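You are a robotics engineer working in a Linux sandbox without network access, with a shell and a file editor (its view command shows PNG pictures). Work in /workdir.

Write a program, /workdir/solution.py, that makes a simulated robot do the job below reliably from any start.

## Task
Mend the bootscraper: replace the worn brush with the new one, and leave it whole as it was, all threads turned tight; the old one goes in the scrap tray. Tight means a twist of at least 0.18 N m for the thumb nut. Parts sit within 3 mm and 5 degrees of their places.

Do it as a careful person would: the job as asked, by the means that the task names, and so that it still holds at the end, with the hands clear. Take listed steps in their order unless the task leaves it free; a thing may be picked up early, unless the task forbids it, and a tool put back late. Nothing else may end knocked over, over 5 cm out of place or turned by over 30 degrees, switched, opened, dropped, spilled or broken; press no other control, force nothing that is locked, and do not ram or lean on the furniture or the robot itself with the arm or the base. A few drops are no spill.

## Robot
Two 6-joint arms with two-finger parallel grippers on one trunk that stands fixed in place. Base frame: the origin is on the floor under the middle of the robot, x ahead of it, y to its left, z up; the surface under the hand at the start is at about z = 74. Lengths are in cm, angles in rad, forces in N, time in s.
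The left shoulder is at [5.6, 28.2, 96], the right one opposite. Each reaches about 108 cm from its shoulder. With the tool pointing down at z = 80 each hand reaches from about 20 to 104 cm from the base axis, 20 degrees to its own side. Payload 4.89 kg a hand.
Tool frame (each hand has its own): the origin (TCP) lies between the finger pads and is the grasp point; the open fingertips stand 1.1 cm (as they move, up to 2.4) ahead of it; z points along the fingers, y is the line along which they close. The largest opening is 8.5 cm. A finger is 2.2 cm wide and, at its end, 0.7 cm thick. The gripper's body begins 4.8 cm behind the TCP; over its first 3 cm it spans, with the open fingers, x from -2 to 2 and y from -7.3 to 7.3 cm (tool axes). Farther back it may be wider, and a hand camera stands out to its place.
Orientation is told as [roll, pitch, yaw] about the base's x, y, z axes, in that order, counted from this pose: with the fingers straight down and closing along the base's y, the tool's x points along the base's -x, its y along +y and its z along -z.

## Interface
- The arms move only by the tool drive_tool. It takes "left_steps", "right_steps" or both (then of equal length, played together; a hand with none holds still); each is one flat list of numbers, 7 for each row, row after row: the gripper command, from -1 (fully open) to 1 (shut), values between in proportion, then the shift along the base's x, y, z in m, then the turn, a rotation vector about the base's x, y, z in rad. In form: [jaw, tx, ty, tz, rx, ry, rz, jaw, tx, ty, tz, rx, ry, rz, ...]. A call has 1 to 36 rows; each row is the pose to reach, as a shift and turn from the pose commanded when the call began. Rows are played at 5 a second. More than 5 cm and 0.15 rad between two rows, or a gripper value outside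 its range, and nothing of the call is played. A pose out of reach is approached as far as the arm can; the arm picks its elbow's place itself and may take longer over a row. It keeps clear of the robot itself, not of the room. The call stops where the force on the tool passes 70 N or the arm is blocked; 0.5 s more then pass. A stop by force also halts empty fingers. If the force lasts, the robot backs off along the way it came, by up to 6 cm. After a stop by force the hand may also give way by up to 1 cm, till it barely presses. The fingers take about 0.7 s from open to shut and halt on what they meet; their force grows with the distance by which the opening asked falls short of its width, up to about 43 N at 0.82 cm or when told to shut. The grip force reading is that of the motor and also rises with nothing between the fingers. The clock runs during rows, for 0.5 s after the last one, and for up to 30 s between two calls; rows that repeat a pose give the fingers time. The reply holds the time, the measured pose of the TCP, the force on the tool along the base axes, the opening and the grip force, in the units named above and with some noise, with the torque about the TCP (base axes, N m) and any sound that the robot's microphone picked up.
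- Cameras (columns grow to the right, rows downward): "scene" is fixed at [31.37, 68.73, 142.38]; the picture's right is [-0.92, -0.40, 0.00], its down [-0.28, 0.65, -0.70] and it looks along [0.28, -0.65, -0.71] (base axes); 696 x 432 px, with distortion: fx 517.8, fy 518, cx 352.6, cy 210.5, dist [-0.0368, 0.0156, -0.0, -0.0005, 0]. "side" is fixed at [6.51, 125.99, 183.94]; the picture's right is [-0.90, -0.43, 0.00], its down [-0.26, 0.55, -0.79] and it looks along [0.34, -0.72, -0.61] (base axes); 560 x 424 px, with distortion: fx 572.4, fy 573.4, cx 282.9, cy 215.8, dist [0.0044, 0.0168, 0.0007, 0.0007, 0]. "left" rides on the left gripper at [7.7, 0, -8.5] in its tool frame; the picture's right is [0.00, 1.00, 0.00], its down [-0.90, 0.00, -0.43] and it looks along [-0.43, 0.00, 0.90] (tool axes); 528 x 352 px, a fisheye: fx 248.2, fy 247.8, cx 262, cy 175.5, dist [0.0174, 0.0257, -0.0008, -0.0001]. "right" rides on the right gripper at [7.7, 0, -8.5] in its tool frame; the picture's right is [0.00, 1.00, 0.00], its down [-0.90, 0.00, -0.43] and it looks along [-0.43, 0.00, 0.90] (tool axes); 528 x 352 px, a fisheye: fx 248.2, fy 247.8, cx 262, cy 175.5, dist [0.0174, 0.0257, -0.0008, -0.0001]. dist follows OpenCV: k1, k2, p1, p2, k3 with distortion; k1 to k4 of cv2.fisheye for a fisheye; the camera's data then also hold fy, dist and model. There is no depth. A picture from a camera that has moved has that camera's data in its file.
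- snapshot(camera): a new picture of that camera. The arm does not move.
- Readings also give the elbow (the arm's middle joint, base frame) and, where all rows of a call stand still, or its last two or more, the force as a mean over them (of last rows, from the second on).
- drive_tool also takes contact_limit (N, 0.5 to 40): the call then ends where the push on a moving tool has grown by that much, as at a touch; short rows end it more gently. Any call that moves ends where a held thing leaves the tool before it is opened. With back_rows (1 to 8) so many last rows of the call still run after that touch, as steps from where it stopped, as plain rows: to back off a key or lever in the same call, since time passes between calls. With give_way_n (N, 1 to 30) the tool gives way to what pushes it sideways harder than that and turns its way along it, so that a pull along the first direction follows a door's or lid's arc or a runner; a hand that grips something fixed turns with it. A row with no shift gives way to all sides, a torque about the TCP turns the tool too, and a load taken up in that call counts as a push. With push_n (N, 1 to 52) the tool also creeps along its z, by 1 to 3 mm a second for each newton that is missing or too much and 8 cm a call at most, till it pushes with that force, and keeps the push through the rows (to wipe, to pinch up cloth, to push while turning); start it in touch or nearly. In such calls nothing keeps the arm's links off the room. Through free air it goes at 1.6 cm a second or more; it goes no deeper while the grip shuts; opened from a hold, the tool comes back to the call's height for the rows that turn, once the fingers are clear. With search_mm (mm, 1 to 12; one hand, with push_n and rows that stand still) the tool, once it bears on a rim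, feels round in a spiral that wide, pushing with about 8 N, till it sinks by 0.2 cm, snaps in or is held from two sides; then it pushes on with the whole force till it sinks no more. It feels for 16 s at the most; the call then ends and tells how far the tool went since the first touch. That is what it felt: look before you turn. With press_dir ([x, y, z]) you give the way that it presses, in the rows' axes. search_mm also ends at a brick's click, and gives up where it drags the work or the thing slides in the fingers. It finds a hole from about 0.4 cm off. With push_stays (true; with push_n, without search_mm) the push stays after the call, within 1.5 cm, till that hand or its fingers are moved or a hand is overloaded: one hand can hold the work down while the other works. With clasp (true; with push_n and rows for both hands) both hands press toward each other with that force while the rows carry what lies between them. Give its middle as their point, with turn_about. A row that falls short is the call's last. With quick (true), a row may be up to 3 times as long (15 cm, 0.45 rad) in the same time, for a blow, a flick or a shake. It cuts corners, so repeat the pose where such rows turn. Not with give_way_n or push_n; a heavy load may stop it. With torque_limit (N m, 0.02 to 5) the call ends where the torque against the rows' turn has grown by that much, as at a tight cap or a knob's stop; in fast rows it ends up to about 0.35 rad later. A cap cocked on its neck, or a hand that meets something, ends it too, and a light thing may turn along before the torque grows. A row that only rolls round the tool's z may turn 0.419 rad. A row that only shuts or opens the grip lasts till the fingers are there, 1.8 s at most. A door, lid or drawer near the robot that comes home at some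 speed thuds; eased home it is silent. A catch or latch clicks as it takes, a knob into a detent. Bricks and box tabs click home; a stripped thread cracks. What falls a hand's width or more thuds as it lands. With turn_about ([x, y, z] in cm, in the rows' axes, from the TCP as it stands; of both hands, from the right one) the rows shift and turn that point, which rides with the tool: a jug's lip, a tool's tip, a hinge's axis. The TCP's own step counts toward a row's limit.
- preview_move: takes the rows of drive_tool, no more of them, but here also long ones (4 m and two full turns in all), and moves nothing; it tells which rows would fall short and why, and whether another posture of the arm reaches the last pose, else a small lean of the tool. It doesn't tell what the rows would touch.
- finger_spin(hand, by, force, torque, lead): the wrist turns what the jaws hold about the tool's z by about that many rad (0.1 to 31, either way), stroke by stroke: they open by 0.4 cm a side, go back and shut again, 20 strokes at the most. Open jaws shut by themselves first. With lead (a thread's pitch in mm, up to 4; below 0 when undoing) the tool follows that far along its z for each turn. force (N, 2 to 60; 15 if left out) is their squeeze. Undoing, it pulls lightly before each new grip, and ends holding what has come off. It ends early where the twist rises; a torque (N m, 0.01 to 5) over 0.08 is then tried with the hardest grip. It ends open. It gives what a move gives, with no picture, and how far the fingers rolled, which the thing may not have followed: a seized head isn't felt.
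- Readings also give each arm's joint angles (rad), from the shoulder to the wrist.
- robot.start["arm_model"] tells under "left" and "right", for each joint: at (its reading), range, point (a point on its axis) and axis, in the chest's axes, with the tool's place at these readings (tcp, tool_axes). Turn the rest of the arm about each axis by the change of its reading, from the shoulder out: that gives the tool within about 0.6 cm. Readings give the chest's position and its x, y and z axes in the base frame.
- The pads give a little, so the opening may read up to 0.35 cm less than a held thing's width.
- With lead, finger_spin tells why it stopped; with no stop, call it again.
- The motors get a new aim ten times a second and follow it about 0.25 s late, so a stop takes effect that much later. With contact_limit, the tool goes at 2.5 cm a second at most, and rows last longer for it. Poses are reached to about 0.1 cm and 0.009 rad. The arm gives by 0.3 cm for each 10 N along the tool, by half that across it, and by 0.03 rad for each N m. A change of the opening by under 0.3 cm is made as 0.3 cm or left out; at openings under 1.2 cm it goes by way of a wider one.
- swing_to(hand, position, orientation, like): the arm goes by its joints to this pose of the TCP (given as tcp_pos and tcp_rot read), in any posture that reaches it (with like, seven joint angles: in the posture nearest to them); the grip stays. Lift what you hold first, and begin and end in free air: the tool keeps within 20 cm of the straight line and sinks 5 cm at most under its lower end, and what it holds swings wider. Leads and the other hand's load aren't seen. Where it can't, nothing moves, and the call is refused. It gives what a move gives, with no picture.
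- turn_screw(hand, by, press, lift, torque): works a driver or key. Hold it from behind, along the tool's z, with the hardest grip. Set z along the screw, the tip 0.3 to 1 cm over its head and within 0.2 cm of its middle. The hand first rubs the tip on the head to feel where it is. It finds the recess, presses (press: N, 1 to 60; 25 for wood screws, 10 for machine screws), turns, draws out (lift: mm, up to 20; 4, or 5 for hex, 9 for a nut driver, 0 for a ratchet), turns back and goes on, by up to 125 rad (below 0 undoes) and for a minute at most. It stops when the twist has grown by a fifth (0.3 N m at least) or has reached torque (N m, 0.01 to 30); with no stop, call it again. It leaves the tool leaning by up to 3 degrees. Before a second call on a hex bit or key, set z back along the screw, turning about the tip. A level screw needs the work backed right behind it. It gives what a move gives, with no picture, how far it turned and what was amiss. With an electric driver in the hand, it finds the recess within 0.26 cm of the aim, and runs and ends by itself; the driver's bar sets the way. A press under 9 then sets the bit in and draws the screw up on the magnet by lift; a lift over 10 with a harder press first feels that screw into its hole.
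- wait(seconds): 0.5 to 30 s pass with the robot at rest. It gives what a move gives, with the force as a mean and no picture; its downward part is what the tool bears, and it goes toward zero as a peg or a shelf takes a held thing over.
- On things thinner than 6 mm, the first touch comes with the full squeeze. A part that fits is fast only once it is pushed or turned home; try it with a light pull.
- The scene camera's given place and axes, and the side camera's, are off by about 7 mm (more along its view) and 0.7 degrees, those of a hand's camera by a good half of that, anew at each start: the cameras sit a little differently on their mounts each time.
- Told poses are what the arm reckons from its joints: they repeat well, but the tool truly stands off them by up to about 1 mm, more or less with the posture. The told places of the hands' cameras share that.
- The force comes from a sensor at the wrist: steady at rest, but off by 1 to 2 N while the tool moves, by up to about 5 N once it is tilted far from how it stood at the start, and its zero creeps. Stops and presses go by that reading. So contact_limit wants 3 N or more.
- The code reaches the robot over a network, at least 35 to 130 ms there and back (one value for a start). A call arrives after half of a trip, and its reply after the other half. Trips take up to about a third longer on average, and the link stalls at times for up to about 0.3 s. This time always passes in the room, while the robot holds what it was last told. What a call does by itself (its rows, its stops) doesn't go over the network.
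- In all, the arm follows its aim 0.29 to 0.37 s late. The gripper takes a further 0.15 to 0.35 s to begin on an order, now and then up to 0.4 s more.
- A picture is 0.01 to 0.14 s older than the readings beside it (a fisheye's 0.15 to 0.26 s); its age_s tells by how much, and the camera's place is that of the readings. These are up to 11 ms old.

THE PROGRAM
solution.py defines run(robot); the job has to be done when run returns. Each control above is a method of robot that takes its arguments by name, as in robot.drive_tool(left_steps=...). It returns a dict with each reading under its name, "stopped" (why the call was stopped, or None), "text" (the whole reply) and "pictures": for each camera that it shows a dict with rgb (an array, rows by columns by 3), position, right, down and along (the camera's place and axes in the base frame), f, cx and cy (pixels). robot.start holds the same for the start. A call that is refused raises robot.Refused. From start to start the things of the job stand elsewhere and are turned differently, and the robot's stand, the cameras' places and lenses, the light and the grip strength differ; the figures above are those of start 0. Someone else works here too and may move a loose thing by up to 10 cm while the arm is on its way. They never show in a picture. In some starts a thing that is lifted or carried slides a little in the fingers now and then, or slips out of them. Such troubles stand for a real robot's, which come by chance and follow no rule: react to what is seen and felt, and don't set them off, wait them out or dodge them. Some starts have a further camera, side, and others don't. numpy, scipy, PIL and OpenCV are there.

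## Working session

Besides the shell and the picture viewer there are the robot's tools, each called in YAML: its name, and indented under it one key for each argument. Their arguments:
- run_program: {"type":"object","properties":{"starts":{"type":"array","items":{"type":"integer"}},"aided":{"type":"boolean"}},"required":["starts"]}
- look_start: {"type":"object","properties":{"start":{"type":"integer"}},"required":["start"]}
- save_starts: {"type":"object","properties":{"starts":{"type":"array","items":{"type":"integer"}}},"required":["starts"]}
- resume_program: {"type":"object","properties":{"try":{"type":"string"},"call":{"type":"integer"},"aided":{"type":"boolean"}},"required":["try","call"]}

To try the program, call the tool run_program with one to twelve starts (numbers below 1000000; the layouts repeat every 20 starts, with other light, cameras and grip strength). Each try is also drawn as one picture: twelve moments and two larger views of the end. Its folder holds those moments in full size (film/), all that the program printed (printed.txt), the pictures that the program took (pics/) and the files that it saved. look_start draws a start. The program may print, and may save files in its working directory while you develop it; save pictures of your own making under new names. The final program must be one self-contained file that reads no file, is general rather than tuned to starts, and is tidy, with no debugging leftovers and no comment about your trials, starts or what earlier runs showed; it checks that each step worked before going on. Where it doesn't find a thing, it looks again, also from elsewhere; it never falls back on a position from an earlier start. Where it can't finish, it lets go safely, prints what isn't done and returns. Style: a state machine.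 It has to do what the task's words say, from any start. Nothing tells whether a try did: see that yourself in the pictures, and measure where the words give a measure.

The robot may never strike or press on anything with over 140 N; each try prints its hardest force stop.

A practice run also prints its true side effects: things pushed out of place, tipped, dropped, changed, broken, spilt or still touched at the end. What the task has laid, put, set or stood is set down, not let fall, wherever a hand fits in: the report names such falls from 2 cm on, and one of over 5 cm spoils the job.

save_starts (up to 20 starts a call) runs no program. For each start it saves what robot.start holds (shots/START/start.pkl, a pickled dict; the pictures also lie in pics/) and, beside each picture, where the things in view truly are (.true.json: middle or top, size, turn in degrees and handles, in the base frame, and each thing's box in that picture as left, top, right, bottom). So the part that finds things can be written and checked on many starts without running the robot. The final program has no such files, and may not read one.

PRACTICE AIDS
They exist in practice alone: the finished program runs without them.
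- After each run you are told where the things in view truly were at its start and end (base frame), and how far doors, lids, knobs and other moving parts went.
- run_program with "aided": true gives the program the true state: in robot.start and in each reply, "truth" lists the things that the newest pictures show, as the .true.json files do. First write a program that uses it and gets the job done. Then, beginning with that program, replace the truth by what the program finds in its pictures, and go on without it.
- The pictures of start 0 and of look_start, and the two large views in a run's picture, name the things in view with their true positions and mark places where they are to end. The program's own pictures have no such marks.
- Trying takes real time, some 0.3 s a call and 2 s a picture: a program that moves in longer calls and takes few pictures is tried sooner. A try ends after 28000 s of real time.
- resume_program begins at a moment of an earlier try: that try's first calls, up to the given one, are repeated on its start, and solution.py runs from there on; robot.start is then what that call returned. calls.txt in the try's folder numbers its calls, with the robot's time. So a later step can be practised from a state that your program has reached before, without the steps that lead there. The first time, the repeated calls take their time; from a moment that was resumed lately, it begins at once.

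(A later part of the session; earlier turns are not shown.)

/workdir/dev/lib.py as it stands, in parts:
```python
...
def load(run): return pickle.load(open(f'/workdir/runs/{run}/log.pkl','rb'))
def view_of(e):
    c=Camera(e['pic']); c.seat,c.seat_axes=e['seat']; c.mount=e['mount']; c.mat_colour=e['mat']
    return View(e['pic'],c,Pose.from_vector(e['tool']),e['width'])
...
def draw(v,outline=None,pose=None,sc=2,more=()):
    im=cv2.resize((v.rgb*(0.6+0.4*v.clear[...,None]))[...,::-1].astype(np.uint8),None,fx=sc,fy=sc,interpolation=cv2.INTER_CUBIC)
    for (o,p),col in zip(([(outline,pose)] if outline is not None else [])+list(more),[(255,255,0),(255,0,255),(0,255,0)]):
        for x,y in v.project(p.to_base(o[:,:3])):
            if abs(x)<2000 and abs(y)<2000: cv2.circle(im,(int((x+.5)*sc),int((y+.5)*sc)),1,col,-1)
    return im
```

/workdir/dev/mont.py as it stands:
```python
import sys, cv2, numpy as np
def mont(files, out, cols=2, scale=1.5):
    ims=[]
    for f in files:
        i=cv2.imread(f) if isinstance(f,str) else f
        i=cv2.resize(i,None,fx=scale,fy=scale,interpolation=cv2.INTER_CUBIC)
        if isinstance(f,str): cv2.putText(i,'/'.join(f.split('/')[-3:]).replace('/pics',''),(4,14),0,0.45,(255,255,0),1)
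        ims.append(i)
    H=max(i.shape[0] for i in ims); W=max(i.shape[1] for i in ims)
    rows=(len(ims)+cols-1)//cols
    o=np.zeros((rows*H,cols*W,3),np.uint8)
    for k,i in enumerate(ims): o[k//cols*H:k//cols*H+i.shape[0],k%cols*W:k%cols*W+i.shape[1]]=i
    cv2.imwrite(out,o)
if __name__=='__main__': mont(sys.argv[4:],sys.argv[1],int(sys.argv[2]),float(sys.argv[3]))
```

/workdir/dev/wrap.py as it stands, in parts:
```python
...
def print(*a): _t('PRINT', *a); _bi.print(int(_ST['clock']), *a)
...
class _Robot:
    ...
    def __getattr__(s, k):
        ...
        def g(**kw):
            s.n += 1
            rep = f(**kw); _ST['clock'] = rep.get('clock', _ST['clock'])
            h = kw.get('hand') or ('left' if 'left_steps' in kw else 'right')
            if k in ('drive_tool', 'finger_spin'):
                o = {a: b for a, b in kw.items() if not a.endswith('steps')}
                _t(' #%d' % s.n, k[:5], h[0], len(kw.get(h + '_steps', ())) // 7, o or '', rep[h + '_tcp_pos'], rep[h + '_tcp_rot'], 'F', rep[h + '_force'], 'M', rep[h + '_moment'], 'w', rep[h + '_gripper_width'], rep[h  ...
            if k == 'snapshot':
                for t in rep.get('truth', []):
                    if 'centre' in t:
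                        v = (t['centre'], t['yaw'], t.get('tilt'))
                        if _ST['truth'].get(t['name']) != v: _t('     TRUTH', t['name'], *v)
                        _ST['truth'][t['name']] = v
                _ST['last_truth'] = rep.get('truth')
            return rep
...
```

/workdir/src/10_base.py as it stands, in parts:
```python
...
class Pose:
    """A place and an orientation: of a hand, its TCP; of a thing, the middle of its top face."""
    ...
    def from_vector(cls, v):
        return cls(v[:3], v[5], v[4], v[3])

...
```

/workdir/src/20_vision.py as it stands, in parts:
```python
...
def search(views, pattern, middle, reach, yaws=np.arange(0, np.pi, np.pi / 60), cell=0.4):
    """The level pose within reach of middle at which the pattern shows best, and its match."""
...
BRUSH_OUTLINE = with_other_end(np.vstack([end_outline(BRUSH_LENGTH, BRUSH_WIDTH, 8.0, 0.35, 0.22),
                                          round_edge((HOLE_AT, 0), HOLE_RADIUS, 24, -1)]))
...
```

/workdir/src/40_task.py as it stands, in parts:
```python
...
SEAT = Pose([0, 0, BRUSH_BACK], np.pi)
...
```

```bash
cd /workdir/dev && cat > u3.py <<'EOF'
from lib import *
ims=[]
for run,idx in (('012_start0',(33,34)),('012_start5',(16,19))):
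    L=load(run)
    for i in idx:
        v=view_of(L[i]); ims.append(draw(v,BRUSH_OUTLINE,Pose.from_vector(L[i]['frame'])@SEAT,sc=1.8))
mont(ims,'/workdir/v/a.png',2,1)
EOF
python3 u3.py
```

```text
(no output)
```

View /workdir/v/a.png

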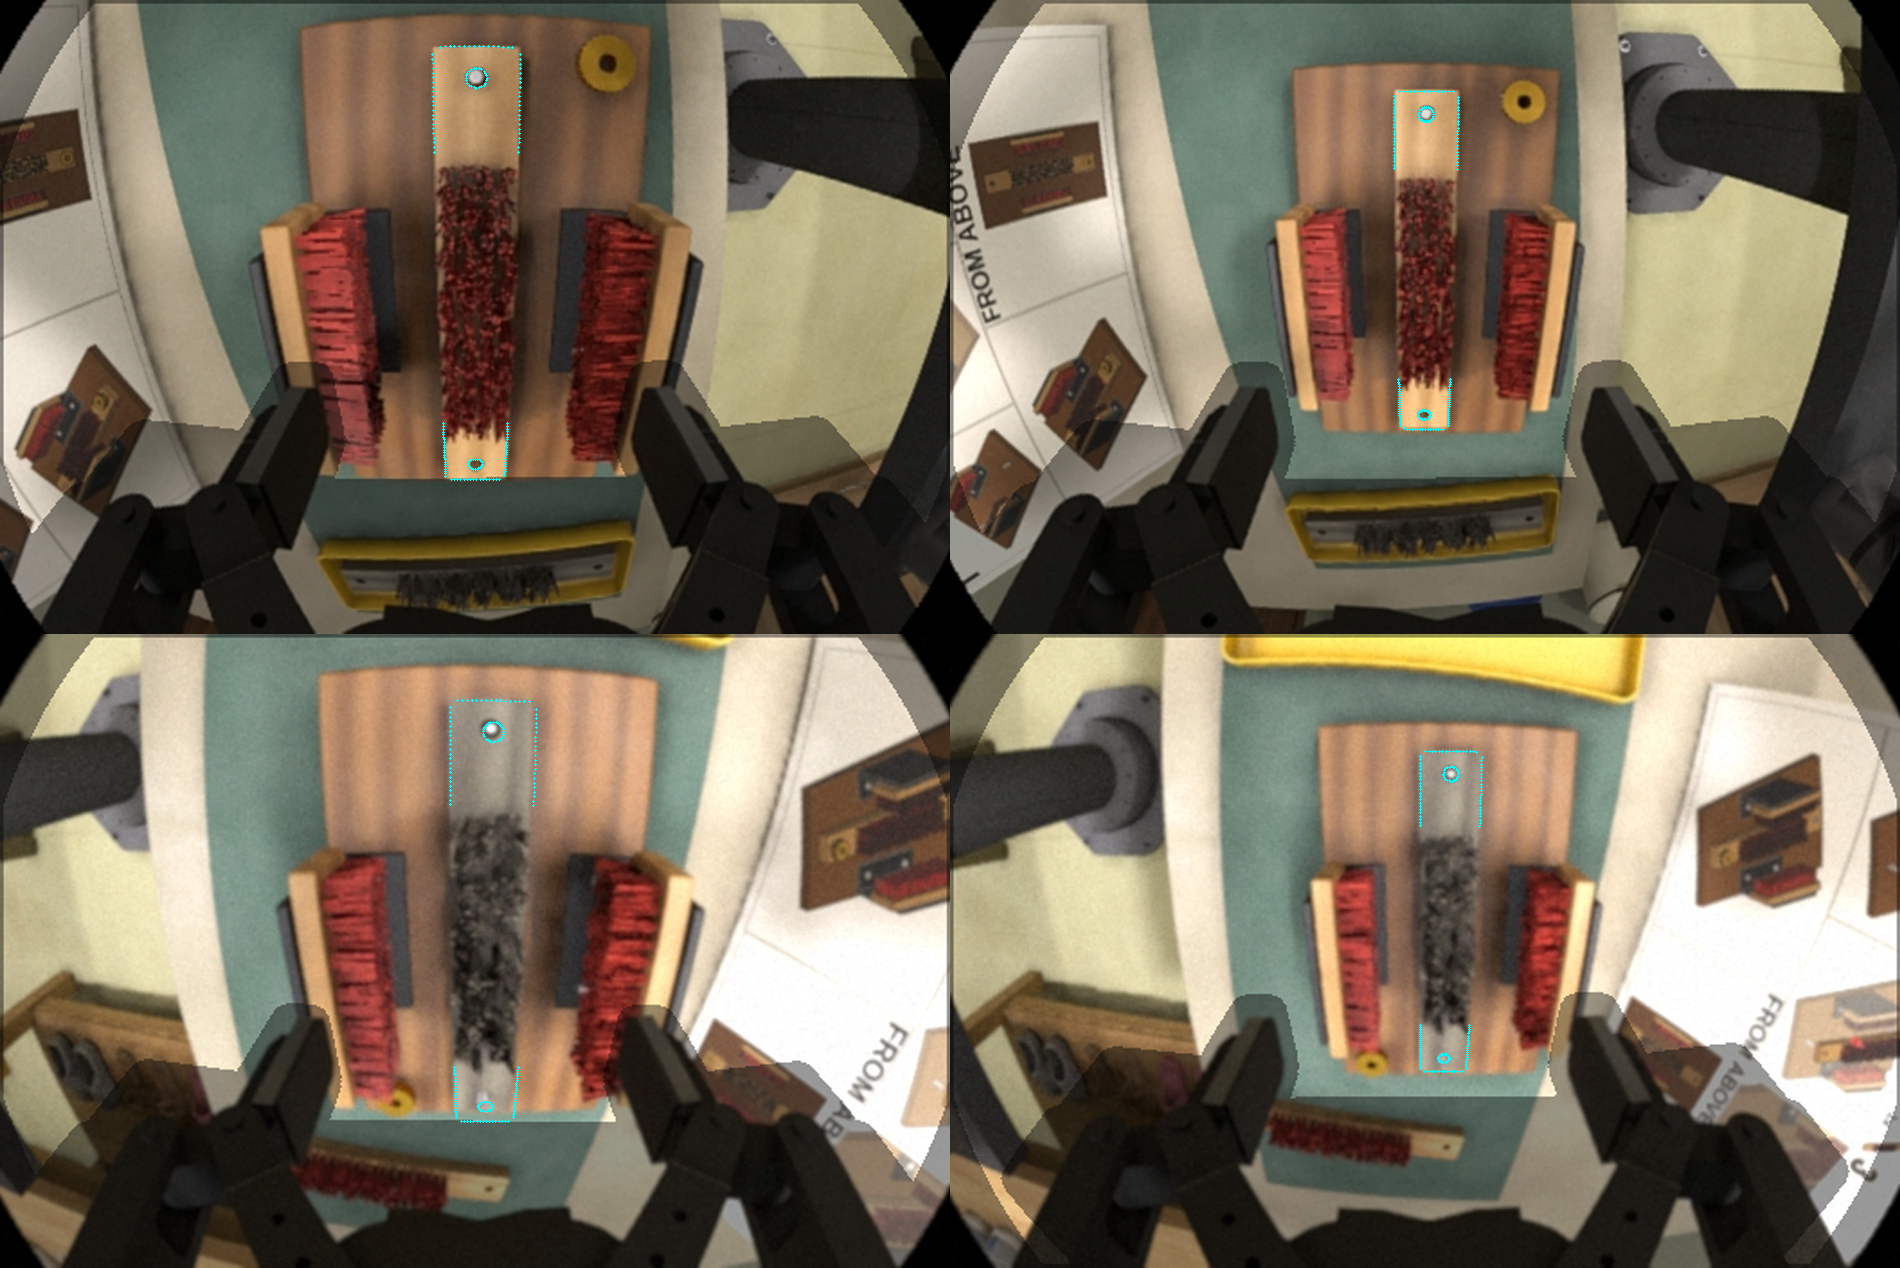

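```bash
cd /workdir && echo "== 9"; grep -E "finge|PRINT|TRUTH thumb" runs/012_start9/trace.txt | cut -c1-60,105-260 | head -24; sed -n '/>> fit_new_brush/,$p' runs/012_start9/trace.txt | grep -v "fit NEAR_HOLE" | head -24 | cut -c1-250
```

```text
== 9
   7.5      TRUTH thumb nut [72.8, -14.6, 79.0] -92.0 0
 114.1  #32 finge r 0 {'hand': 'right', 'by': -25.0, 'lead':-14.54, 81.07] [0.004, -0.009, 2.756] F [0.6, 0.5, 0.6] M [-0.07, 0.09, 0.01] w 4.09 0.1  {'fingers rolled': -13.788, 'strokes': 5}
 179.9  #33 finge r 0 {'hand': 'right', 'by': -25.0, 'lead':-14.59, 81.45] [0.002, 0.003, 2.751] F [0.5, 0.1, -0.4] M [-0.03, 0.06, 0.0] w 4.0 0.1  {'fingers rolled': -12.566, 'strokes': 5}
 246.9  #34 finge r 0 {'hand': 'right', 'by': -25.0, 'lead':-14.61, 81.88] [-0.014, -0.002, 2.919] F [0.4, -0.1, 0.9] M [0.01, 0.05, 0.01] w 4.09 0.1  {'fingers rolled': -12.741, 'strokes': 5}
 320.5  #35 finge r 0 {'hand': 'right', 'by': -25.0, 'lead':-14.63, 82.09] [0.007, -0.014, 0.873] F [0.4, 0.2, 0.7] M [-0.04, 0.04, -0.01] w 4.09 0.0  {'fingers rolled': -7.348, 'strokes': 7}
 384.5  #36 finge r 0 {'hand': 'right', 'by': -25.0, 'lead':-14.67, 82.14] [-0.012, -0.012, 2.157] F [-0.3, 0.2, 0.6] M [-0.03, -0.04, 0.0] w 4.09 0.0  {'fingers rolled': -7.557, 'strokes': 7}
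 457.2  #37 finge r 0 {'hand': 'right', 'by': -25.0, 'lead':-14.63, 82.35] [-0.012, -0.007, 2.854] F [0.2, 0.2, 0.3] M [-0.03, 0.03, -0.01] w 4.03 0.1  {'fingers rolled': -13.265, 'strokes': 5}
 529.0  #38 finge r 0 {'hand': 'right', 'by': -25.0, 'lead':-14.63, 82.55] [-0.012, -0.016, 2.849] F [0.6, 0.4, 0.2] M [-0.06, 0.09, 0.0] w 3.91 0.1  {'fingers rolled': -12.566, 'strokes': 5}
 579.4  #39 finge r 0 {'hand': 'right', 'by': -25.0, 'lead':-14.65, 82.95] [0.009, 0.019, -0.293] F [0.6, -0.3, 0.6] M [0.03, 0.12, -0.01] w 0.0 31.5 the grip shut on nothing {'fingers rolled': -6.283, 'strokes': 3}
 581.7  #40 finge r 0 {'hand': 'right', 'by': -25.0, 'lead':-14.65, 82.95] [0.009, 0.019, -0.293] F [0.9, -0.1, 0.6] M [0.0, 0.15, -0.01] w 0.0 30.8 the jaws are shut, and hold nothing {'fingers rolled': 0.0, 'stroke
 581.7 PRINT unscrew_nut: the nut didn't come off
 588.6      TRUTH thumb nut [72.7, -14.6, 79.7] -178.0 0
 637.2  #50 finge r 0 {'hand': 'right', 'by': -25.0, 'lead':-14.62, 81.94] [0.002, -0.002, 2.744] F [0.8, 0.3, 0.4] M [-0.05, 0.12, 0.0] w 2.67 39.1 it has come off its thread and is still held {'fingers rolled': -7.
 644.5      TRUTH thumb nut [66.5, -15.1, 80.8] 113.0 0
 657.4      TRUTH thumb nut [66.6, -15.3, 77.4] 113.0 0
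 805.0 PRINT fit_new_brush: the right hand met something
 806.1 PRINT fit_new_brush: the right hand met something
 807.3 PRINT fit_new_brush: the right hand met something
 808.4 PRINT fit_new_brush: the right hand met something
 809.6 PRINT fit_new_brush: the right hand met something
 810.8 PRINT fit_new_brush: the right hand met something
 811.9 PRINT fit_new_brush: the right hand met something
 821.1 PRINT Not done: the new brush isn't fitted; the nut i
 786.0 >> fit_new_brush
 786.0 > carry_brush right new brush [73.10 -3.11 78.20 | 0.0 -0.0 87.77]
 789.4  #137 drive r 13 {'contact_limit': 12} [65.42, -41.94, 82.95] [0.002, 0.002, 0.656] F [1.0, 0.5, -0.5] M [-0.16, 0.25, -0.01] w 4.0 38.8  
 789.4 > look_at_held_brush right new brush
 790.5      TRUTH new brush [72.4, -36.6, 82.5] 38.0 0
 790.5   look 32 right [65.42 -41.94 82.95 | 0.1 0.1 37.59]
 790.5     fit NEAR_END_OUTLINE 0.93 [63.26 -43.55 82.01 | 0.1 -0.7 37.55] moved [0.01 0.00 -0.01 | -0.0 -0.1 -0.01] 
 790.5   hold [8.80 0.04 -0.78 | -0.0 -0.8 -0.03]
 797.1  #140 drive r 21 {'contact_limit': 8} [72.05, -30.26, 82.78] [-0.005, 0.012, 1.53] F [0.9, 0.2, -0.5] M [-0.16, 0.13, 0.01] w 4.0 38.3  
 805.0  #141 drive r 20 {'contact_limit': 8} [72.73, -13.58, 82.73] [-0.005, 0.014, 1.531] F [1.0, -0.7, -1.0] M [-0.28, 0.17, 0.02] w 4.0 38.2 stopped in row 19 (right hand): the force on the tool changed by as much as was asked; the commanded pose 
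 805.0 PRINT fit_new_brush: the right hand met something
 805.0 >> fit_new_brush
 805.0 > carry_brush right new brush [73.10 -3.11 78.20 | 0.0 -0.0 87.77]
 806.1  #142 drive r 3 {'contact_limit': 8} [72.76, -13.57, 82.77] [0.0, 0.016, 1.531] F [1.1, -1.2, -0.8] M [-0.36, 0.2, 0.02] w 4.0 38.7 stopped in row 2 (right hand): the force on the tool changed by as much as was asked; the commanded pose now l 
 806.1 PRINT fit_new_brush: the right hand met something
 806.1 >> fit_new_brush
 806.1 > carry_brush right new brush [73.10 -3.11 78.20 | 0.0 -0.0 87.77]
 807.3  #143 drive r 3 {'contact_limit': 8} [72.79, -13.58, 82.79] [0.0, 0.012, 1.532] F [0.3, -0.5, 0.0] M [-0.3, 0.12, 0.05] w 4.0 38.8 stopped in row 2 (right hand): the force on the tool changed by as much as was asked; the commanded pose now l {
 807.3 PRINT fit_new_brush: the right hand met something
 807.3 >> fit_new_brush
 807.3 > carry_brush right new brush [73.10 -3.11 78.20 | 0.0 -0.0 87.77]
 808.4  #144 drive r 3 {'contact_limit': 8} [72.77, -13.56, 82.84] [0.0, 0.014, 1.531] F [1.0, -0.8, -0.5] M [-0.3, 0.15, 0.01] w 4.0 39.0 stopped in row 2 (right hand): the force on the tool changed by as much as was asked; the commanded pose now l 
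 808.4 PRINT fit_new_brush: the right hand met something
 808.4 >> fit_new_brush
```

```bash
cd /workdir && sed -i "s/(rep\['stopped'\] or '')\[:110\]/(rep['stopped'] or '').replace('the force on the tool changed by as much as was asked','TOUCH').split('; the commanded')[0][:110]/" dev/wrap.py; T(){ grep -v "fit NEAR_HOLE" | sed 's/the force on the tool changed by as much as was asked.*/TOUCH/; s/.contact_limit.: /cl/' | cut -c1-190; }; echo "== 6"; sed -n '/>> fit_new_brush/,/>> look_at_new/p' runs/012_start6/trace.txt | T | head -40; echo "== 8";  sed -n '/>> fit_new_brush/,$p' runs/012_start8/trace.txt | T | head -48
```

```text
== 6
 391.7 >> fit_new_brush
 391.7 > carry_brush right new brush [58.45 -6.84 78.20 | -0.0 -0.0 99.18]
 395.1  #122 drive r 14 {cl12} [48.37, -26.63, 83.16] [0.0, 0.007, -0.031] F [-0.5, 0.0, -1.7] M [0.01, 0.05, -0.02] w 4.0 31.9  
 395.1 > look_at_held_brush right new brush
 396.1      TRUTH new brush [57.0, -26.9, 82.7] -2.0 0
 396.1   look 30 right [48.37 -26.63 83.17 | 0.0 0.4 -1.78]
 396.1     fit NEAR_END_OUTLINE 1.00 [45.61 -26.55 82.33 | -0.0 -0.9 -1.75] moved [-0.04 -0.00 0.01 | -0.0 -2.3 0.01] 
 396.1   hold [8.74 0.00 -0.60 | -0.0 -1.3 0.02]
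 401.3  #125 drive r 20 {cl8} [54.63, -34.51, 82.87] [0.002, 0.014, 0.946] F [-0.2, 0.0, -2.1] M [-0.09, 0.04, -0.01] w 4.0 31.9  
 405.9  #126 drive r 20 {cl8} [63.48, -36.39, 82.84] [-0.016, 0.024, 1.675] F [2.1, 0.9, -0.8] M [0.02, -0.11, -0.47] w 4.11 32.1 stopped in row 17 (right hand): TOUCH
 405.9 PRINT fit_new_brush: the right hand met something
 405.9 >> fit_new_brush
 405.9 > carry_brush right new brush [58.45 -6.84 78.20 | -0.0 -0.0 99.18]
 408.6  #127 drive r 23 {cl8} [62.99, -32.19, 82.92] [-0.031, 0.026, 1.641] F [2.6, 0.9, -0.7] M [0.08, -0.09, -0.44] w 4.08 31.3 stopped in row 6 (right hand): TOUCH
 408.6 PRINT fit_new_brush: the right hand met something
 408.6 >> fit_new_brush
 408.6 > carry_brush right new brush [58.45 -6.84 78.20 | -0.0 -0.0 99.18]
 415.7  #128 drive r 17 {cl8} [61.22, -22.9, 89.46] [0.005, 0.026, 1.696] F [-0.5, -0.3, -1.7] M [-0.05, -0.09, -0.01] w 4.05 31.7  
 422.3  #129 drive r 16 {cl8} [59.82, -15.46, 82.72] [0.003, 0.012, 1.739] F [-0.5, 3.5, -0.6] M [0.2, -0.03, -0.07] w 4.0 31.4  
 422.3 > look_at_held_brush right new brush
 423.4      TRUTH new brush [58.3, -6.6, 81.1] 99.0 7
 423.4   look 31 right [59.82 -15.46 82.72 | 0.2 0.7 99.64]
 423.4     fit NEAR_END_OUTLINE 1.00 [60.22 -17.93 82.10 | 0.2 5.7 99.56] moved [0.01 -0.00 -0.05 | 0.0 4.5 -0.05] 
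 423.4   hold [8.96 0.00 -1.66 | 0.0 5.0 -0.10]
 423.4 > check_frame
 423.4     fit BOARD_OUTLINE 1.00 [58.46 -6.94 76.60 | 0.0 0.0 -80.71] moved [0.10 -0.01 0.00 | -0.0 -0.0 0.10] 
 423.4 > thread_on_stud right
 424.8  #132 drive r 2  [59.89, -15.78, 82.29] [-0.002, -0.086, 1.74] F [0.2, 0.1, -1.3] M [-0.12, 0.02, 0.0] w 4.0 31.3  
 425.6  #133 drive r 1  [59.89, -15.78, 82.24] [-0.002, -0.082, 1.766] F [-0.1, -0.2, -0.8] M [-0.09, -0.02, -0.01] w 4.0 31.9  
 426.5  #134 drive r 1  [59.9, -15.79, 82.26] [0.0, -0.082, 1.74] F [0.3, 0.2, -1.0] M [-0.14, 0.04, 0.0] w 4.0 31.5  
 428.4  #136 drive r 1  [59.88, -15.79, 82.23] [0.002, -0.08, 1.768] F [0.1, 0.0, -1.0] M [-0.11, 0.0, -0.01] w 4.0 31.5  
 429.2  #137 drive r 1  [59.86, -15.81, 82.24] [-0.005, -0.087, 1.742] F [0.7, 0.2, -1.2] M [-0.15, 0.08, 0.0] w 4.0 31.9  
 431.1  #139 drive r 1  [59.88, -15.81, 82.27] [-0.005, -0.084, 1.768] F [0.0, 0.0, -1.1] M [-0.11, -0.02, -0.02] w 4.0 31.5  
 431.9  #140 drive r 1  [59.89, -15.83, 82.24] [-0.002, -0.089, 1.742] F [-0.4, -0.1, -1.2] M [-0.12, -0.07, -0.02] w 4.0 31.6  
 433.9  #142 drive r 1  [59.9, -15.83, 82.24] [-0.002, -0.084, 1.764] F [0.1, 0.2, -1.2] M [-0.14, 0.02, -0.03] w 4.0 31.6  
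 434.8  #143 drive r 1  [59.92, -15.86, 82.27] [0.0, -0.089, 1.739] F [0.0, 0.1, -1.3] M [-0.12, -0.01, -0.02] w 4.0 32.0  
 438.6  #145 drive r 11 {cl4} [59.88, -15.83, 80.87] [0.0, -0.085, 1.731] F [-0.4, -0.2, -0.4] M [-0.07, -0.02, 0.05] w 4.0 31.2  
 438.6 > lower_onto_pin right [58.45 -6.84 78.20 | -0.0 -0.0 99.18]
 439.7  #146 drive r 2  [59.88, -15.83, 80.88] [0.0, -0.085, 1.731] F [-0.3, -0.3, -0.8] M [-0.07, 0.0, 0.06] w 4.0 31.7  
 441.9  #147 drive r 8 {cl6} [59.87, -15.82, 79.86] [0.0, -0.085, 1.73] F [-0.2, 0.1, -1.1] M [-0.07, 0.0, 0.04] w 4.0 31.7  
== 8
 425.2 >> fit_new_brush
 425.2 > carry_brush right new brush [50.82 -14.96 78.20 | -0.0 -0.0 89.83]
 428.5  #119 drive r 13 {cl12} [41.26, -43.92, 82.97] [0.003, 0.0, 0.496] F [-0.2, 0.1, -1.2] M [-0.09, 0.08, 0.02] w 4.01 39.9  
 428.5 > look_at_held_brush right new brush
 429.5      TRUTH new brush [48.9, -39.7, 82.4] 29.0 0
 429.5   look 29 right [41.26 -43.91 82.96 | 0.2 0.0 28.42]
 429.5     fit NEAR_END_OUTLINE 0.95 [38.92 -45.21 82.03 | 0.1 -0.3 28.49] moved [0.00 0.00 0.00 | -0.0 -0.4 0.04] 
 429.5   hold [8.82 -0.02 -0.88 | -0.0 -0.3 0.07]
 435.5  #122 drive r 23 {cl8} [50.72, -44.14, 82.86] [0.002, 0.005, 1.564] F [-0.3, -0.5, -0.9] M [-0.05, -0.02, 0.02] w 4.01 40.1  
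 444.6  #123 drive r 22 {cl8} [50.79, -23.82, 82.8] [0.002, 0.005, 1.564] F [-0.4, 0.0, -0.8] M [-0.12, -0.05, 0.02] w 4.01 40.0  
 444.6 > look_at_held_brush right new brush
 445.6      TRUTH new brush [50.8, -15.1, 82.2] 90.0 0
 445.6   look 30 right [50.79 -23.83 82.80 | 0.1 0.3 89.61]
 445.6     fit NEAR_END_OUTLINE 1.00 [50.80 -26.52 81.90 | 0.1 -0.1 89.66] moved [0.00 0.00 0.00 | -0.0 -0.1 0.04] 
 445.6   hold [8.81 -0.02 -0.85 | -0.0 -0.3 0.05]
 445.6 > check_frame
 445.6     fit BOARD_OUTLINE 1.00 [50.80 -14.99 76.60 | 0.0 0.0 -90.09] moved [0.03 -0.02 0.00 | 0.0 -0.0 0.08] 
 445.6 > thread_on_stud right
 447.0  #126 drive r 2  [50.71, -23.75, 82.32] [0.002, 0.005, 1.564] F [-0.3, 0.2, -0.7] M [-0.15, -0.03, 0.03] w 4.01 40.1  
 447.9  #127 drive r 1  [50.71, -23.76, 82.28] [0.002, 0.009, 1.59] F [-0.4, 0.1, -0.7] M [-0.15, -0.04, 0.03] w 4.01 40.0  
 448.8  #128 drive r 1  [50.7, -23.76, 82.32] [0.0, 0.003, 1.569] F [0.1, -0.1, -0.5] M [-0.09, 0.03, 0.02] w 4.01 40.3  
 452.8  #130 drive r 11 {cl4} [50.79, -23.78, 80.93] [0.0, 0.005, 1.567] F [-0.8, 0.4, -0.3] M [-0.18, -0.09, 0.03] w 4.01 40.2  
 452.8 > lower_onto_pin right [50.82 -14.96 78.20 | -0.0 -0.0 89.83]
 454.0  #131 drive r 2  [50.79, -23.77, 80.94] [0.0, 0.005, 1.567] F [-0.6, 0.4, -0.7] M [-0.19, -0.06, 0.03] w 4.01 39.8  
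 456.3  #132 drive r 8 {cl6} [50.78, -23.79, 79.92] [0.0, 0.005, 1.567] F [-0.4, 0.5, -0.4] M [-0.15, -0.04, 0.02] w 4.01 39.6  
 456.3 > set_down right [50.82 -14.96 78.20 | -0.0 -0.0 89.83] 5.6
 458.7  #133 drive r 16 {cl4} [50.8, -23.74, 79.14] [0.002, -0.003, 1.569] F [-0.1, -0.2, 0.6] M [0.12, 0.05, 0.07] w 4.01 39.7 stopped in row 10 (right hand): TOUCH
 460.5  #134 drive r 3  [50.8, -23.73, 79.14] [-0.003, 0.005, 1.569] F [-0.2, -0.5, 0.8] M [0.06, 0.0, 0.03] w 5.64 0.0  
 460.5 >> look_at_new_brush
 460.5 > locate_frame right
 460.5 > find right scraper
 462.2  #135 drive r 5  [50.77, -23.77, 89.53] [-0.003, 0.004, 1.569] F [-0.5, -0.1, 0.1] M [0.0, -0.06, 0.01] w 5.64 0.1  
 463.7  #136 drive r 4  [50.75, -18.97, 99.0] [0.0, 0.012, 1.567] F [0.2, -0.3, 0.0] M [0.02, 0.05, 0.02] w 8.53 0.2  
 464.8      TRUTH new brush [50.8, -15.0, 78.6] 90.0 0
 464.8   look 31 right [50.76 -18.98 98.99 | 0.0 0.6 89.78]
 464.8     fit BOARD_OUTLINE 1.00 [50.79 -14.97 76.60 | 0.0 0.0 -90.14] moved [0.01 -0.03 -0.00 | -0.0 -0.0 0.03] 
 466.2  #139 drive r 3  [50.77, -17.27, 91.47] [-0.003, 0.009, 1.567] F [-0.3, -0.3, 1.2] M [0.03, -0.03, 0.03] w 8.53 0.0  
 467.2   look 32 right [50.78 -17.28 91.48 | -0.2 0.5 89.78]
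 467.2     fit BOARD_OUTLINE 1.00 [50.79 -14.97 76.60 | 0.0 0.0 -90.11] moved [-0.00 0.00 -0.00 | -0.0 0.0 0.03] 
 467.2 > find right new brush
 468.7  #142 drive r 3  [50.74, -18.97, 99.05] [-0.003, 0.007, 1.567] F [-0.2, 0.1, 0.3] M [-0.04, -0.01, 0.01] w 8.53 0.0  
 469.7   look 33 right [50.74 -18.96 99.04 | -0.2 0.5 89.78]
 469.7     fit BRUSH_OUTLINE 0.77 [50.79 -15.06 78.44 | 0.7 -1.6 90.04] moved [-0.10 0.03 0.24 | 0.7 -1.6 0.22] 
 469.7     search NEW_BRUSH_PATTERN 0.95 [50.82 -14.56 77.20 | 0.0 0.0 90.00]
 469.7     fit BRUSH_OUTLINE 0.68 [50.80 -14.26 77.81 | -0.4 2.5 89.92] moved [-0.10 0.03 1.61 | -0.4 2.5 -0.08] 
 469.7     fit BRUSH_OUTLINE 0.77 [50.79 -15.06 78.44 | 0.7 -1.6 90.04] moved [-0.10 0.02 0.24 | 0.7 -1.6 0.04] 
 469.7     fit BRUSH_OUTLINE 0.76 [50.79 -15.06 78.44 | 0.7 -1.6 90.04] moved [0.51 -0.01 -1.26 | 0.7 -1.6 0.04] 
 469.7     fit BRUSH_OUTLINE 0.55 [50.71 -14.89 77.09 | 0.7 6.3 90.45] moved [0.06 0.12 0.89 | 0.7 6.3 0.45] 
```

```bash
cd /workdir && T(){ grep -v "fit NEAR_HOLE" | sed 's/the force on the tool changed by as much as was asked.*/TOUCH/; s/.contact_limit.: /cl/' | cut -c1-170; }; sed -n '/>> fit_new_brush/,$p' runs/012_start8/trace.txt | T | awk '$1>470 && $1<560' | grep -v "fit BRUSH\|look \|> find\|drive r 1 \|search" | head -64
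```

```text
 471.8  #145 drive r 4  [50.82, -23.9, 89.5] [0.002, 0.0, 1.568] F [0.0, 0.4, 0.7] M [-0.08, 0.02, 0.03] w 5.64 0.0  
 475.3  #146 drive r 8 {cl6} [50.82, -23.88, 83.09] [0.002, 0.0, 1.568] F [0.1, -0.3, 0.7] M [0.03, 0.04, 0.04] w 5.64 0.0  
 476.4     fit NEAR_END_OUTLINE 0.93 [50.80 -26.44 78.12 | 0.6 -1.4 90.29] moved [-0.00 -0.00 0.00 | -0.0 0.1 0.03] 
 476.4     fit NEAR_END_OUTLINE 0.71 [50.80 -26.21 78.14 | 1.4 -1.5 90.25] moved [0.00 -0.00 0.00 | 0.2 0.1 0.04] 
 476.4     fit NEAR_END_OUTLINE 0.55 [50.80 -27.47 78.10 | 0.7 -1.5 90.19] moved [0.01 -0.00 0.01 | -0.0 0.0 0.06] 
 476.4     fit NEAR_END_OUTLINE 0.93 [50.80 -26.44 78.12 | 0.6 -1.4 90.30] moved [-0.00 -0.00 0.01 | 0.0 0.1 0.03] 
 476.4     fit NEAR_END_OUTLINE 0.78 [50.80 -26.54 78.29 | 0.5 9.0 90.46] moved [-0.01 -0.00 0.00 | -0.2 -0.3 0.15] 
 479.9  #149 drive r 12 {cl5} [50.85, -23.77, 79.1] [0.0, 0.0, 1.576] F [0.3, -0.1, 0.5] M [-0.01, 0.07, 0.02] w 5.64 0.1  
 482.3  #150 drive r 3  [50.84, -23.78, 79.1] [0.002, 0.0, 1.576] F [-0.4, -0.1, 1.5] M [-0.02, 0.08, 0.03] w 4.01 39.5  
 482.3 >> fit_new_brush
 482.3 > carry_brush right new brush [50.79 -14.97 78.20 | -0.0 -0.0 89.89]
 484.8  #151 drive r 9 {cl12} [50.81, -23.82, 82.94] [0.002, 0.003, 1.576] F [-0.2, 0.6, -1.4] M [-0.21, -0.02, 0.01] w 4.01 39.7  
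 484.8 > look_at_held_brush right new brush
 485.9      TRUTH new brush [50.8, -15.0, 82.4] 90.0 0
 485.9     fit NEAR_END_OUTLINE 0.99 [50.83 -26.49 82.05 | 0.1 0.1 90.26] moved [-0.00 -0.00 -0.00 | 0.0 0.7 -0.02] 
 485.9   hold [8.83 -0.02 -0.88 | 0.0 -0.1 -0.04]
 487.2  #154 drive r 2 {cl8} [50.72, -23.74, 82.74] [-0.005, 0.002, 1.567] F [-0.3, -0.3, -1.3] M [-0.09, -0.02, 0.02] w 4.01 39.5  
 487.2 > look_at_held_brush right new brush
 488.2      TRUTH new brush [50.8, -15.0, 82.2] 90.0 0
 488.2     fit NEAR_END_OUTLINE 0.99 [50.75 -26.41 81.87 | -0.3 0.1 89.74] moved [-0.00 -0.00 0.00 | 0.0 -0.1 -0.02] 
 488.2   hold [8.83 -0.02 -0.88 | 0.0 -0.0 -0.04]
 488.2 > check_frame
 488.2     fit BOARD_OUTLINE 1.00 [50.77 -14.95 76.60 | 0.0 0.0 -90.06] moved [-0.01 -0.02 0.00 | 0.0 -0.0 0.06] 
 488.2 > thread_on_stud right
 489.6  #157 drive r 2  [50.8, -23.83, 82.3] [-0.001, -0.002, 1.567] F [0.0, 0.2, -0.5] M [-0.16, 0.02, 0.02] w 4.01 39.1  
 495.5  #161 drive r 11 {cl4} [50.76, -23.82, 80.9] [-0.003, 0.002, 1.569] F [-0.4, 0.4, -0.5] M [-0.19, -0.05, 0.02] w 4.01 38.6  
 495.5 > lower_onto_pin right [50.79 -14.97 78.20 | -0.0 -0.0 89.89]
 496.6  #162 drive r 2  [50.77, -23.82, 80.91] [-0.003, 0.002, 1.569] F [-0.2, 0.4, -0.7] M [-0.18, -0.01, 0.03] w 4.01 39.6  
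 498.9  #163 drive r 8 {cl6} [50.78, -23.81, 79.89] [-0.003, 0.0, 1.569] F [-0.3, 0.3, -0.5] M [-0.1, -0.03, 0.03] w 4.01 38.9  
 498.9 > set_down right [50.79 -14.97 78.20 | -0.0 -0.0 89.89] 5.6
 501.5  #164 drive r 16 {cl4} [50.81, -23.81, 79.08] [-0.003, 0.0, 1.569] F [0.0, 0.4, 1.0] M [-0.23, 0.05, 0.02] w 4.01 39.3 stopped in row 10 (right hand): TOUCH
 503.4  #165 drive r 3  [50.8, -23.81, 79.09] [-0.003, 0.0, 1.569] F [0.0, 0.2, 0.8] M [-0.05, 0.01, 0.03] w 5.64 0.1  
 503.4 >> look_at_new_brush
 503.4 > locate_frame right
 505.2  #166 drive r 5  [50.76, -23.81, 89.53] [-0.003, 0.0, 1.569] F [-0.2, 0.2, 0.1] M [-0.05, -0.02, 0.01] w 5.64 0.1  
 506.7  #167 drive r 4  [50.68, -18.93, 98.99] [-0.003, 0.0, 1.569] F [-0.2, 0.1, -0.3] M [-0.03, -0.02, 0.02] w 8.53 0.0  
 507.8      TRUTH new brush [50.8, -15.0, 78.6] 90.0 0
 507.8     fit BOARD_OUTLINE 1.00 [50.79 -14.98 76.60 | 0.0 0.0 -90.11] moved [0.02 0.00 -0.00 | -0.0 -0.0 0.00] 
 509.2  #170 drive r 3  [50.77, -17.28, 91.51] [-0.003, 0.0, 1.569] F [-0.2, -0.1, 0.9] M [-0.01, -0.02, 0.03] w 8.53 0.1  
 510.3     fit BOARD_OUTLINE 1.00 [50.80 -14.96 76.60 | 0.0 0.0 -90.06] moved [-0.02 0.00 -0.00 | -0.0 -0.0 0.05] 
 511.7  #173 drive r 3  [50.73, -18.96, 99.04] [0.005, -0.004, 1.569] F [0.0, 0.3, -0.1] M [-0.05, 0.01, 0.02] w 8.53 0.1  
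 512.8 > grasp_brush right new brush
 514.8  #176 drive r 4  [50.78, -23.91, 89.6] [-0.002, -0.004, 1.569] F [-0.5, 0.4, 0.7] M [-0.07, -0.06, 0.02] w 5.64 0.0  
 518.3  #177 drive r 8 {cl6} [50.79, -23.91, 83.18] [-0.002, -0.004, 1.569] F [0.1, 0.2, 0.6] M [-0.04, 0.03, 0.04] w 5.64 0.1  
 519.3     fit NEAR_END_OUTLINE 0.94 [50.80 -26.50 78.13 | 0.4 -1.0 89.96] moved [-0.00 -0.00 0.01 | 0.1 0.2 0.02] 
 522.7  #180 drive r 12 {cl5} [50.83, -23.83, 79.07] [-0.002, -0.004, 1.569] F [-0.3, 0.4, 0.7] M [-0.08, -0.04, 0.03] w 5.64 0.1  
 524.6  #181 drive r 3  [50.82, -23.83, 79.06] [0.0, -0.004, 1.569] F [-0.2, 0.3, 0.5] M [-0.08, -0.03, 0.04] w 4.01 39.4  
 524.6 >> fit_new_brush
 524.6 > carry_brush right new brush [50.80 -14.96 78.20 | -0.0 -0.0 89.94]
 527.1  #182 drive r 9 {cl12} [50.78, -23.54, 82.71] [0.0, 0.004, 1.569] F [-0.5, 9.9, -4.1] M [-0.18, -0.06, -0.01] w 4.01 39.4  
 527.1 > look_at_held_brush right new brush
 528.2      TRUTH scraper frame [50.8, -15.0, 79.8] -90.0 0
 528.2      TRUTH new brush [50.8, -14.6, 81.0] 90.0 8
 528.2     fit NEAR_END_OUTLINE 1.00 [50.79 -26.02 82.19 | 0.0 7.4 89.84] moved [0.02 -0.00 -0.06 | 0.0 5.2 -0.03] 
 528.2   hold [8.93 -0.03 -1.98 | 0.0 7.2 -0.05]
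 530.0  #185 drive r 4 {cl8} [50.74, -23.84, 82.64] [0.0, -0.122, 1.569] F [0.2, 10.9, -3.7] M [-0.29, -0.01, -0.04] w 4.01 39.2  
 530.0 > look_at_held_brush right new brush
 531.0      TRUTH new brush [50.8, -14.7, 80.9] 90.0 8
 531.0      TRUTH worn brush [53.4, 12.9, 77.0] 2.0 0
 531.0     fit NEAR_END_OUTLINE 0.96 [50.75 -26.09 82.12 | -0.0 6.0 89.90] moved [0.03 0.00 -0.06 | -0.0 3.4 0.01] 
 531.0   hold [8.92 -0.01 -2.84 | -0.0 13.0 0.00]
 531.0 > check_frame
 531.0     fit BOARD_OUTLINE 0.96 [50.77 -14.94 76.60 | 0.0 -0.0 -90.00] moved [-0.02 -0.02 0.00 | 0.0 -0.0 0.06] 
 531.0 > thread_on_stud right
```

```bash
cd /workdir && for s in 0 1 2 3 4 5 6 7 8 9 10 17; do echo -n "$s: "; grep "finge" runs/012_start$s/trace.txt | python3 -c "
import sys,re
o=[]
for l in sys.stdin:
    z=re.search(r'\} \[([^\]]*)\] \[([^\]]*)\]',l); p=eval(z.group(1)); r=eval(z.group(2)); m=re.search(r\"rolled': ([-\d.]+), 'strokes': (\d+)\",l)
    o.append('%.0f/%s@%.2f%s'%(float(m.group(1)),m.group(2),p[2],'*' if re.search(r'w [\d.]+ [\d.]+ \w',l) else ''))
print(*o)"; done; sed -n '/>> start_nut/,$p' runs/012_start7/trace.txt | grep -v "fit NEAR_HOLE" | sed 's/the force on the tool changed by as much as was asked.*/TOUCH/; s/.contact_limit.: /cl/; s/{.hand[^}]*}//' | cut -c1-250 | head -60
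```

```text
0: -14/6@81.14 -13/5@81.50 -13/5@82.24*
1: -14/5@81.04 -13/5@81.28 -13/5@81.61 -3/2@82.16*
2: -14/5@81.12 -13/5@81.45 -13/5@81.70 -6/3@82.26* 20/7@81.02 16/6@80.68 2/3@80.64*
3: -14/5@81.04 -13/5@81.27 -13/5@81.55 -9/4@82.22* 20/7@81.12 16/6@80.74 2/3@80.71*
4: -14/5@80.99 -13/5@81.24 -13/5@81.47 -6/5@82.05* 20/7@80.99 16/6@80.73 4/6@80.67*
5: -14/5@80.91 -13/5@81.18 -13/5@81.44 -9/4@82.04*
6: -14/5@80.96 -13/5@81.25 -13/5@81.53 -3/2@82.07* 20/7@80.99 16/6@80.72 2/3@80.69*
7: -14/5@80.98 -12/5@81.28 -13/5@81.51 -3/2@82.07* 20/7@81.06 16/6@80.78 2/3@80.73*
8: -14/5@81.04 -13/5@81.25 -13/5@81.50 -6/3@82.04* 20/7@81.03 16/6@80.79 2/3@80.70*
9: -14/5@81.07 -13/5@81.45 -13/5@81.88 -7/7@82.09 -8/7@82.14 -13/5@82.35 -13/5@82.55 -6/3@82.95* 0/0@82.95* -8/3@81.94*
10: -14/5@81.06 -13/5@81.23 -13/5@81.47 -10/6@81.65* -5/5@82.12* 20/7@80.96 16/6@80.73 2/3@80.68*
17: -13/5@81.12 -13/5@81.34 -13/5@82.12* 20/7@81.12 16/6@80.71 2/3@80.72*
 458.8 >> start_nut
 458.8 > carry_nut [57.65 -17.70 79.80 | -0.0 -0.0 87.43]
 461.3  #158 drive r 9 {cl12} [51.48, -18.2, 82.46] [0.0, -0.003, 1.522] F [-0.1, 0.1, -0.5] M [-0.01, -0.01, -0.03] w 2.67 35.2  
 464.6  #159 drive r 8 {cl8} [57.64, -17.67, 82.47] [0.0, -0.003, 1.522] F [-0.4, 0.1, -0.3] M [-0.02, -0.05, -0.03] w 2.67 35.0  
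 465.7      TRUTH thumb nut [57.6, -17.8, 80.9] 30.0 0
 465.7   look 37 right [57.64 -17.67 82.48 | 0.0 -0.2 87.20]
 465.7     search NUT_PATTERN 0.62 [58.14 -18.27 81.48 | 0.0 0.0 87.20]
 465.7     fit NUT_OUTLINE 0.86 [57.62 -17.75 81.68 | 0.2 -0.3 87.20] moved [-0.08 0.01 0.20 | 0.2 -0.2 0.00] 
 465.7     fit NUT_OUTLINE 0.45 [57.77 -17.45 80.07 | -0.1 -0.0 87.20] moved [0.80 0.41 -1.41 | -0.1 -0.0 -0.00] 
 465.7     fit NUT_OUTLINE 0.88 [57.62 -17.76 81.70 | 0.2 -0.2 87.20] moved [0.48 0.54 -0.48 | 0.2 -0.2 -0.00] 
 465.7     fit NUT_OUTLINE 0.34 [57.87 -18.26 81.09 | 0.1 -0.0 87.20] moved [-0.01 0.27 0.31 | 0.1 -0.0 0.00] 
 467.0  #162 drive r 2  [57.76, -17.64, 82.27] [0.0, -0.003, 1.522] F [-0.5, 0.1, -0.4] M [-0.04, -0.08, -0.03] w 2.67 34.7  
 467.0   hold [-0.08 0.01 -0.80 | 0.0 0.0 0.00]
 469.0  #163 drive r 11 {cl3} [57.71, -17.64, 81.55] [0.0, -0.003, 1.522] F [-0.5, -0.3, -0.4] M [0.06, 0.02, 0.0] w 2.67 34.4 stopped in row 7 (right hand): TOUCH
 475.1  #164 drive r 10 {'push_n': 8, 'search_mm': 3} [57.67, -17.66, 81.34] [-0.002, -0.007, 1.515] F [0.2, -0.1, 1.0] M [0.08, 0.0, 0.0] w 2.67 35.0 stopped in row 10 (right hand): it sank and bears again, or is held from two sides; the commanded p
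 475.1 >> tighten_nut
 542.3  #165 finge r 0  [57.7, -17.68, 81.06] [0.0, 0.005, -2.508] F [0.1, 0.0, 0.2] M [0.0, 0.01, 0.0] w 4.05 0.0  {'fingers rolled': 19.722, 'strokes': 7}
 604.8  #166 finge r 0  [57.71, -17.63, 80.78] [0.012, 0.016, -2.508] F [0.0, 0.5, 0.4] M [-0.07, -0.02, -0.03] w 4.0 0.1  {'fingers rolled': 15.708, 'strokes': 6}
 629.5  #167 finge r 0  [57.64, -17.65, 80.73] [0.007, -0.005, -1.084] F [0.3, 0.1, 0.0] M [-0.01, 0.05, -0.01] w 3.92 0.0 the twist at the wrist rose to the torque asked for {'fingers rolled': 2.269, 'strokes': 3}
 629.5 >> check_nut
 629.5 > straddle_nut
 630.7  #168 drive r 3  [57.64, -17.65, 80.73] [0.007, -0.005, -1.084] F [0.3, 0.1, 0.0] M [-0.01, 0.04, -0.01] w 4.24 0.1  
 633.8  #169 drive r 12  [57.66, -17.66, 83.76] [0.01, -0.007, 0.218] F [0.3, 0.2, 0.4] M [-0.03, 0.06, -0.02] w 4.24 0.0  
 636.9  #170 drive r 12  [57.64, -17.73, 83.76] [0.002, -0.002, 1.522] F [0.1, 0.1, 0.2] M [-0.02, 0.01, -0.02] w 4.24 0.1  
 637.9      TRUTH thumb nut [57.7, -17.7, 79.0] 17.0 0
 637.9   look 38 right [57.64 -17.74 83.76 | 0.1 -0.1 87.20]
 637.9     search NUT_PATTERN 0.94 [57.45 -18.40 79.80 | 0.0 0.0 87.43]
 637.9     fit NUT_OUTLINE 1.00 [57.67 -17.59 79.59 | -0.1 -0.3 87.43] moved [0.11 -0.02 -0.21 | -0.1 -0.3 0.00] 
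 641.3  #173 drive r 13 {cl5} [57.65, -17.63, 80.53] [0.002, -0.002, 1.522] F [0.2, 0.0, 0.1] M [-0.02, 0.02, -0.02] w 4.24 0.0  
 641.3 > try_twist right
 643.2  #174 drive r 3  [57.68, -17.63, 80.56] [0.0, -0.002, 1.524] F [2.9, 0.1, 0.2] M [0.01, -0.15, 0.04] w 2.65 34.9  
 645.3  #176 drive r 2  [57.68, -17.63, 80.56] [0.0, -0.002, 1.525] F [-0.3, -0.3, 2.4] M [-0.01, 0.21, 0.29] w 2.65 34.9  
 646.4  #177 drive r 2  [57.68, -17.62, 80.56] [0.0, -0.002, 1.518] F [0.6, -0.1, 0.2] M [-0.02, 0.05, 0.36] w 2.65 35.3  
 647.5  #178 drive r 2  [57.68, -17.62, 80.56] [0.0, -0.001, 1.506] F [-0.8, -0.2, 1.6] M [-0.06, 0.01, 0.36] w 2.65 34.9  
 648.5  #179 drive r 2  [57.68, -17.62, 80.56] [0.0, -0.002, 1.499] F [0.7, -0.1, 0.5] M [-0.02, 0.17, 0.34] w 2.65 34.7  
 649.6  #180 drive r 2  [57.68, -17.61, 80.56] [0.0, -0.002, 1.489] F [-1.0, -0.1, 1.2] M [-0.08, -0.09, 0.31] w 2.65 34.7  
 650.6  #181 drive r 2  [57.68, -17.61, 80.56] [0.0, -0.002, 1.482] F [1.2, 0.4, 0.2] M [-0.06, -0.06, 0.29] w 2.65 35.3  
 651.7  #182 drive r 2  [57.68, -17.61, 80.56] [0.0, -0.002, 1.471] F [-1.1, -0.2, 2.3] M [-0.06, 0.09, 0.35] w 2.65 34.8  
 652.8  #183 drive r 2  [57.68, -17.61, 80.56] [0.0, 0.0, 1.462] F [-0.7, -0.2, 1.2] M [-0.02, 0.03, 0.33] w 2.67 34.9  
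 653.9  #184 drive r 2  [57.68, -17.61, 80.56] [0.0, -0.002, 1.454] F [-0.4, 0.0, -0.1] M [-0.07, -0.19, 0.24] w 2.67 35.0  
 654.9  #185 drive r 2  [57.68, -17.6, 80.56] [0.0, 0.0, 1.445] F [0.0, 0.2, -0.1] M [-0.1, -0.18, 0.29] w 2.67 35.2  
 656.0  #186 drive r 2  [57.68, -17.6, 80.56] [0.0, 0.0, 1.434] F [0.1, -0.2, 0.7] M [-0.03, 0.17, 0.25] w 2.67 34.8  
 657.1  #187 drive r 2  [57.68, -17.6, 80.56] [0.0, 0.0, 1.424] F [0.1, 0.0, 0.7] M [-0.01, 0.14, 0.3] w 2.67 34.5  
 658.1  #188 drive r 2  [57.68, -17.6, 80.56] [0.0, 0.0, 1.415] F [0.2, 0.2, 0.1] M [-0.07, -0.18, 0.24] w 2.67 34.8  
 659.2  #189 drive r 2  [57.69, -17.6, 80.56] [0.0, 0.0, 1.405] F [-0.7, 0.0, 1.5] M [-0.03, 0.11, 0.27] w 2.67 34.8  
 660.3  #190 drive r 2  [57.69, -17.6, 80.56] [0.0, 0.0, 1.395] F [0.5, 0.3, -0.1] M [-0.03, -0.1, 0.29] w 2.67 34.5  
 661.3  #191 drive r 2  [57.69, -17.59, 80.56] [0.0, 0.0, 1.384] F [-1.1, 0.0, 1.5] M [-0.05, -0.02, 0.29] w 2.67 34.5  
 662.4  #192 drive r 2  [57.69, -17.59, 80.56] [0.0, 0.0, 1.381] F [0.7, 0.4, 0.1] M [-0.05, -0.23, 0.17] w 2.67 34.5  
 663.5  #193 drive r 2  [57.69, -17.59, 80.56] [0.0, 0.0, 1.37] F [-0.2, 0.0, 1.6] M [-0.01, 0.2, 0.25] w 2.67 34.4  
 664.5  #194 drive r 2  [57.69, -17.59, 80.56] [0.0, 0.0, 1.358] F [-0.4, 0.1, 1.3] M [-0.06, 0.07, 0.23] w 2.67 34.2  
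 665.6  #195 drive r 2  [57.69, -17.59, 80.56] [0.0, 0.0, 1.347] F [0.5, 0.3, 0.7] M [-0.04, 0.16, 0.24] w 2.67 35.1  
 666.7  #196 drive r 2  [57.69, -17.59, 80.56] [0.0, 0.0, 1.344] F [0.4, 0.2, 0.8] M [-0.04, 0.21, 0.2] w 2.67 34.6  
 667.7  #197 drive r 2  [57.69, -17.59, 80.56] [0.0, 0.0, 1.331] F [1.2, -0.2, 0.1] M [0.04, 0.15, 0.21] w 2.67 35.2  
 668.8  #198 drive r 2  [57.69, -17.59, 80.56] [0.0, 0.0, 1.32] F [1.5, -0.1, 0.0] M [0.02, 0.12, 0.22] w 2.67 34.7  
 669.9  #199 drive r 2  [57.69, -17.59, 80.56] [0.0, 0.0, 1.316] F [0.7, -0.1, -0.2] M [0.01, 0.1, 0.21] w 2.67 34.6  
 670.9  #200 drive r 2  [57.7, -17.59, 80.56] [0.0, -0.002, 1.302] F [1.5, 0.3, -0.1] M [0.01, -0.01, 0.16] w 2.67 34.6  
 672.0  #201 drive r 2  [57.7, -17.59, 80.56] [0.0, 0.0, 1.299] F [0.0, -0.1, 0.5] M [-0.02, 0.05, 0.23] w 2.67 34.4  
 673.1  #202 drive r 2  [57.7, -17.59, 80.56] [0.0, 0.0, 1.286] F [0.6, -0.1, 0.0] M [-0.01, 0.11, 0.21] w 2.67 35.0  
 674.1  #203 drive r 2  [57.7, -17.58, 80.56] [0.0, 0.0, 1.273] F [1.4, 0.4, -0.3] M [0.0, 0.01, 0.14] w 2.67 34.7  
 675.2  #204 drive r 2  [57.7, -17.59, 80.56] [0.0, 0.0, 1.267] F [-0.4, -0.1, 1.2] M [-0.04, 0.11, 0.17] w 2.67 34.9  
```

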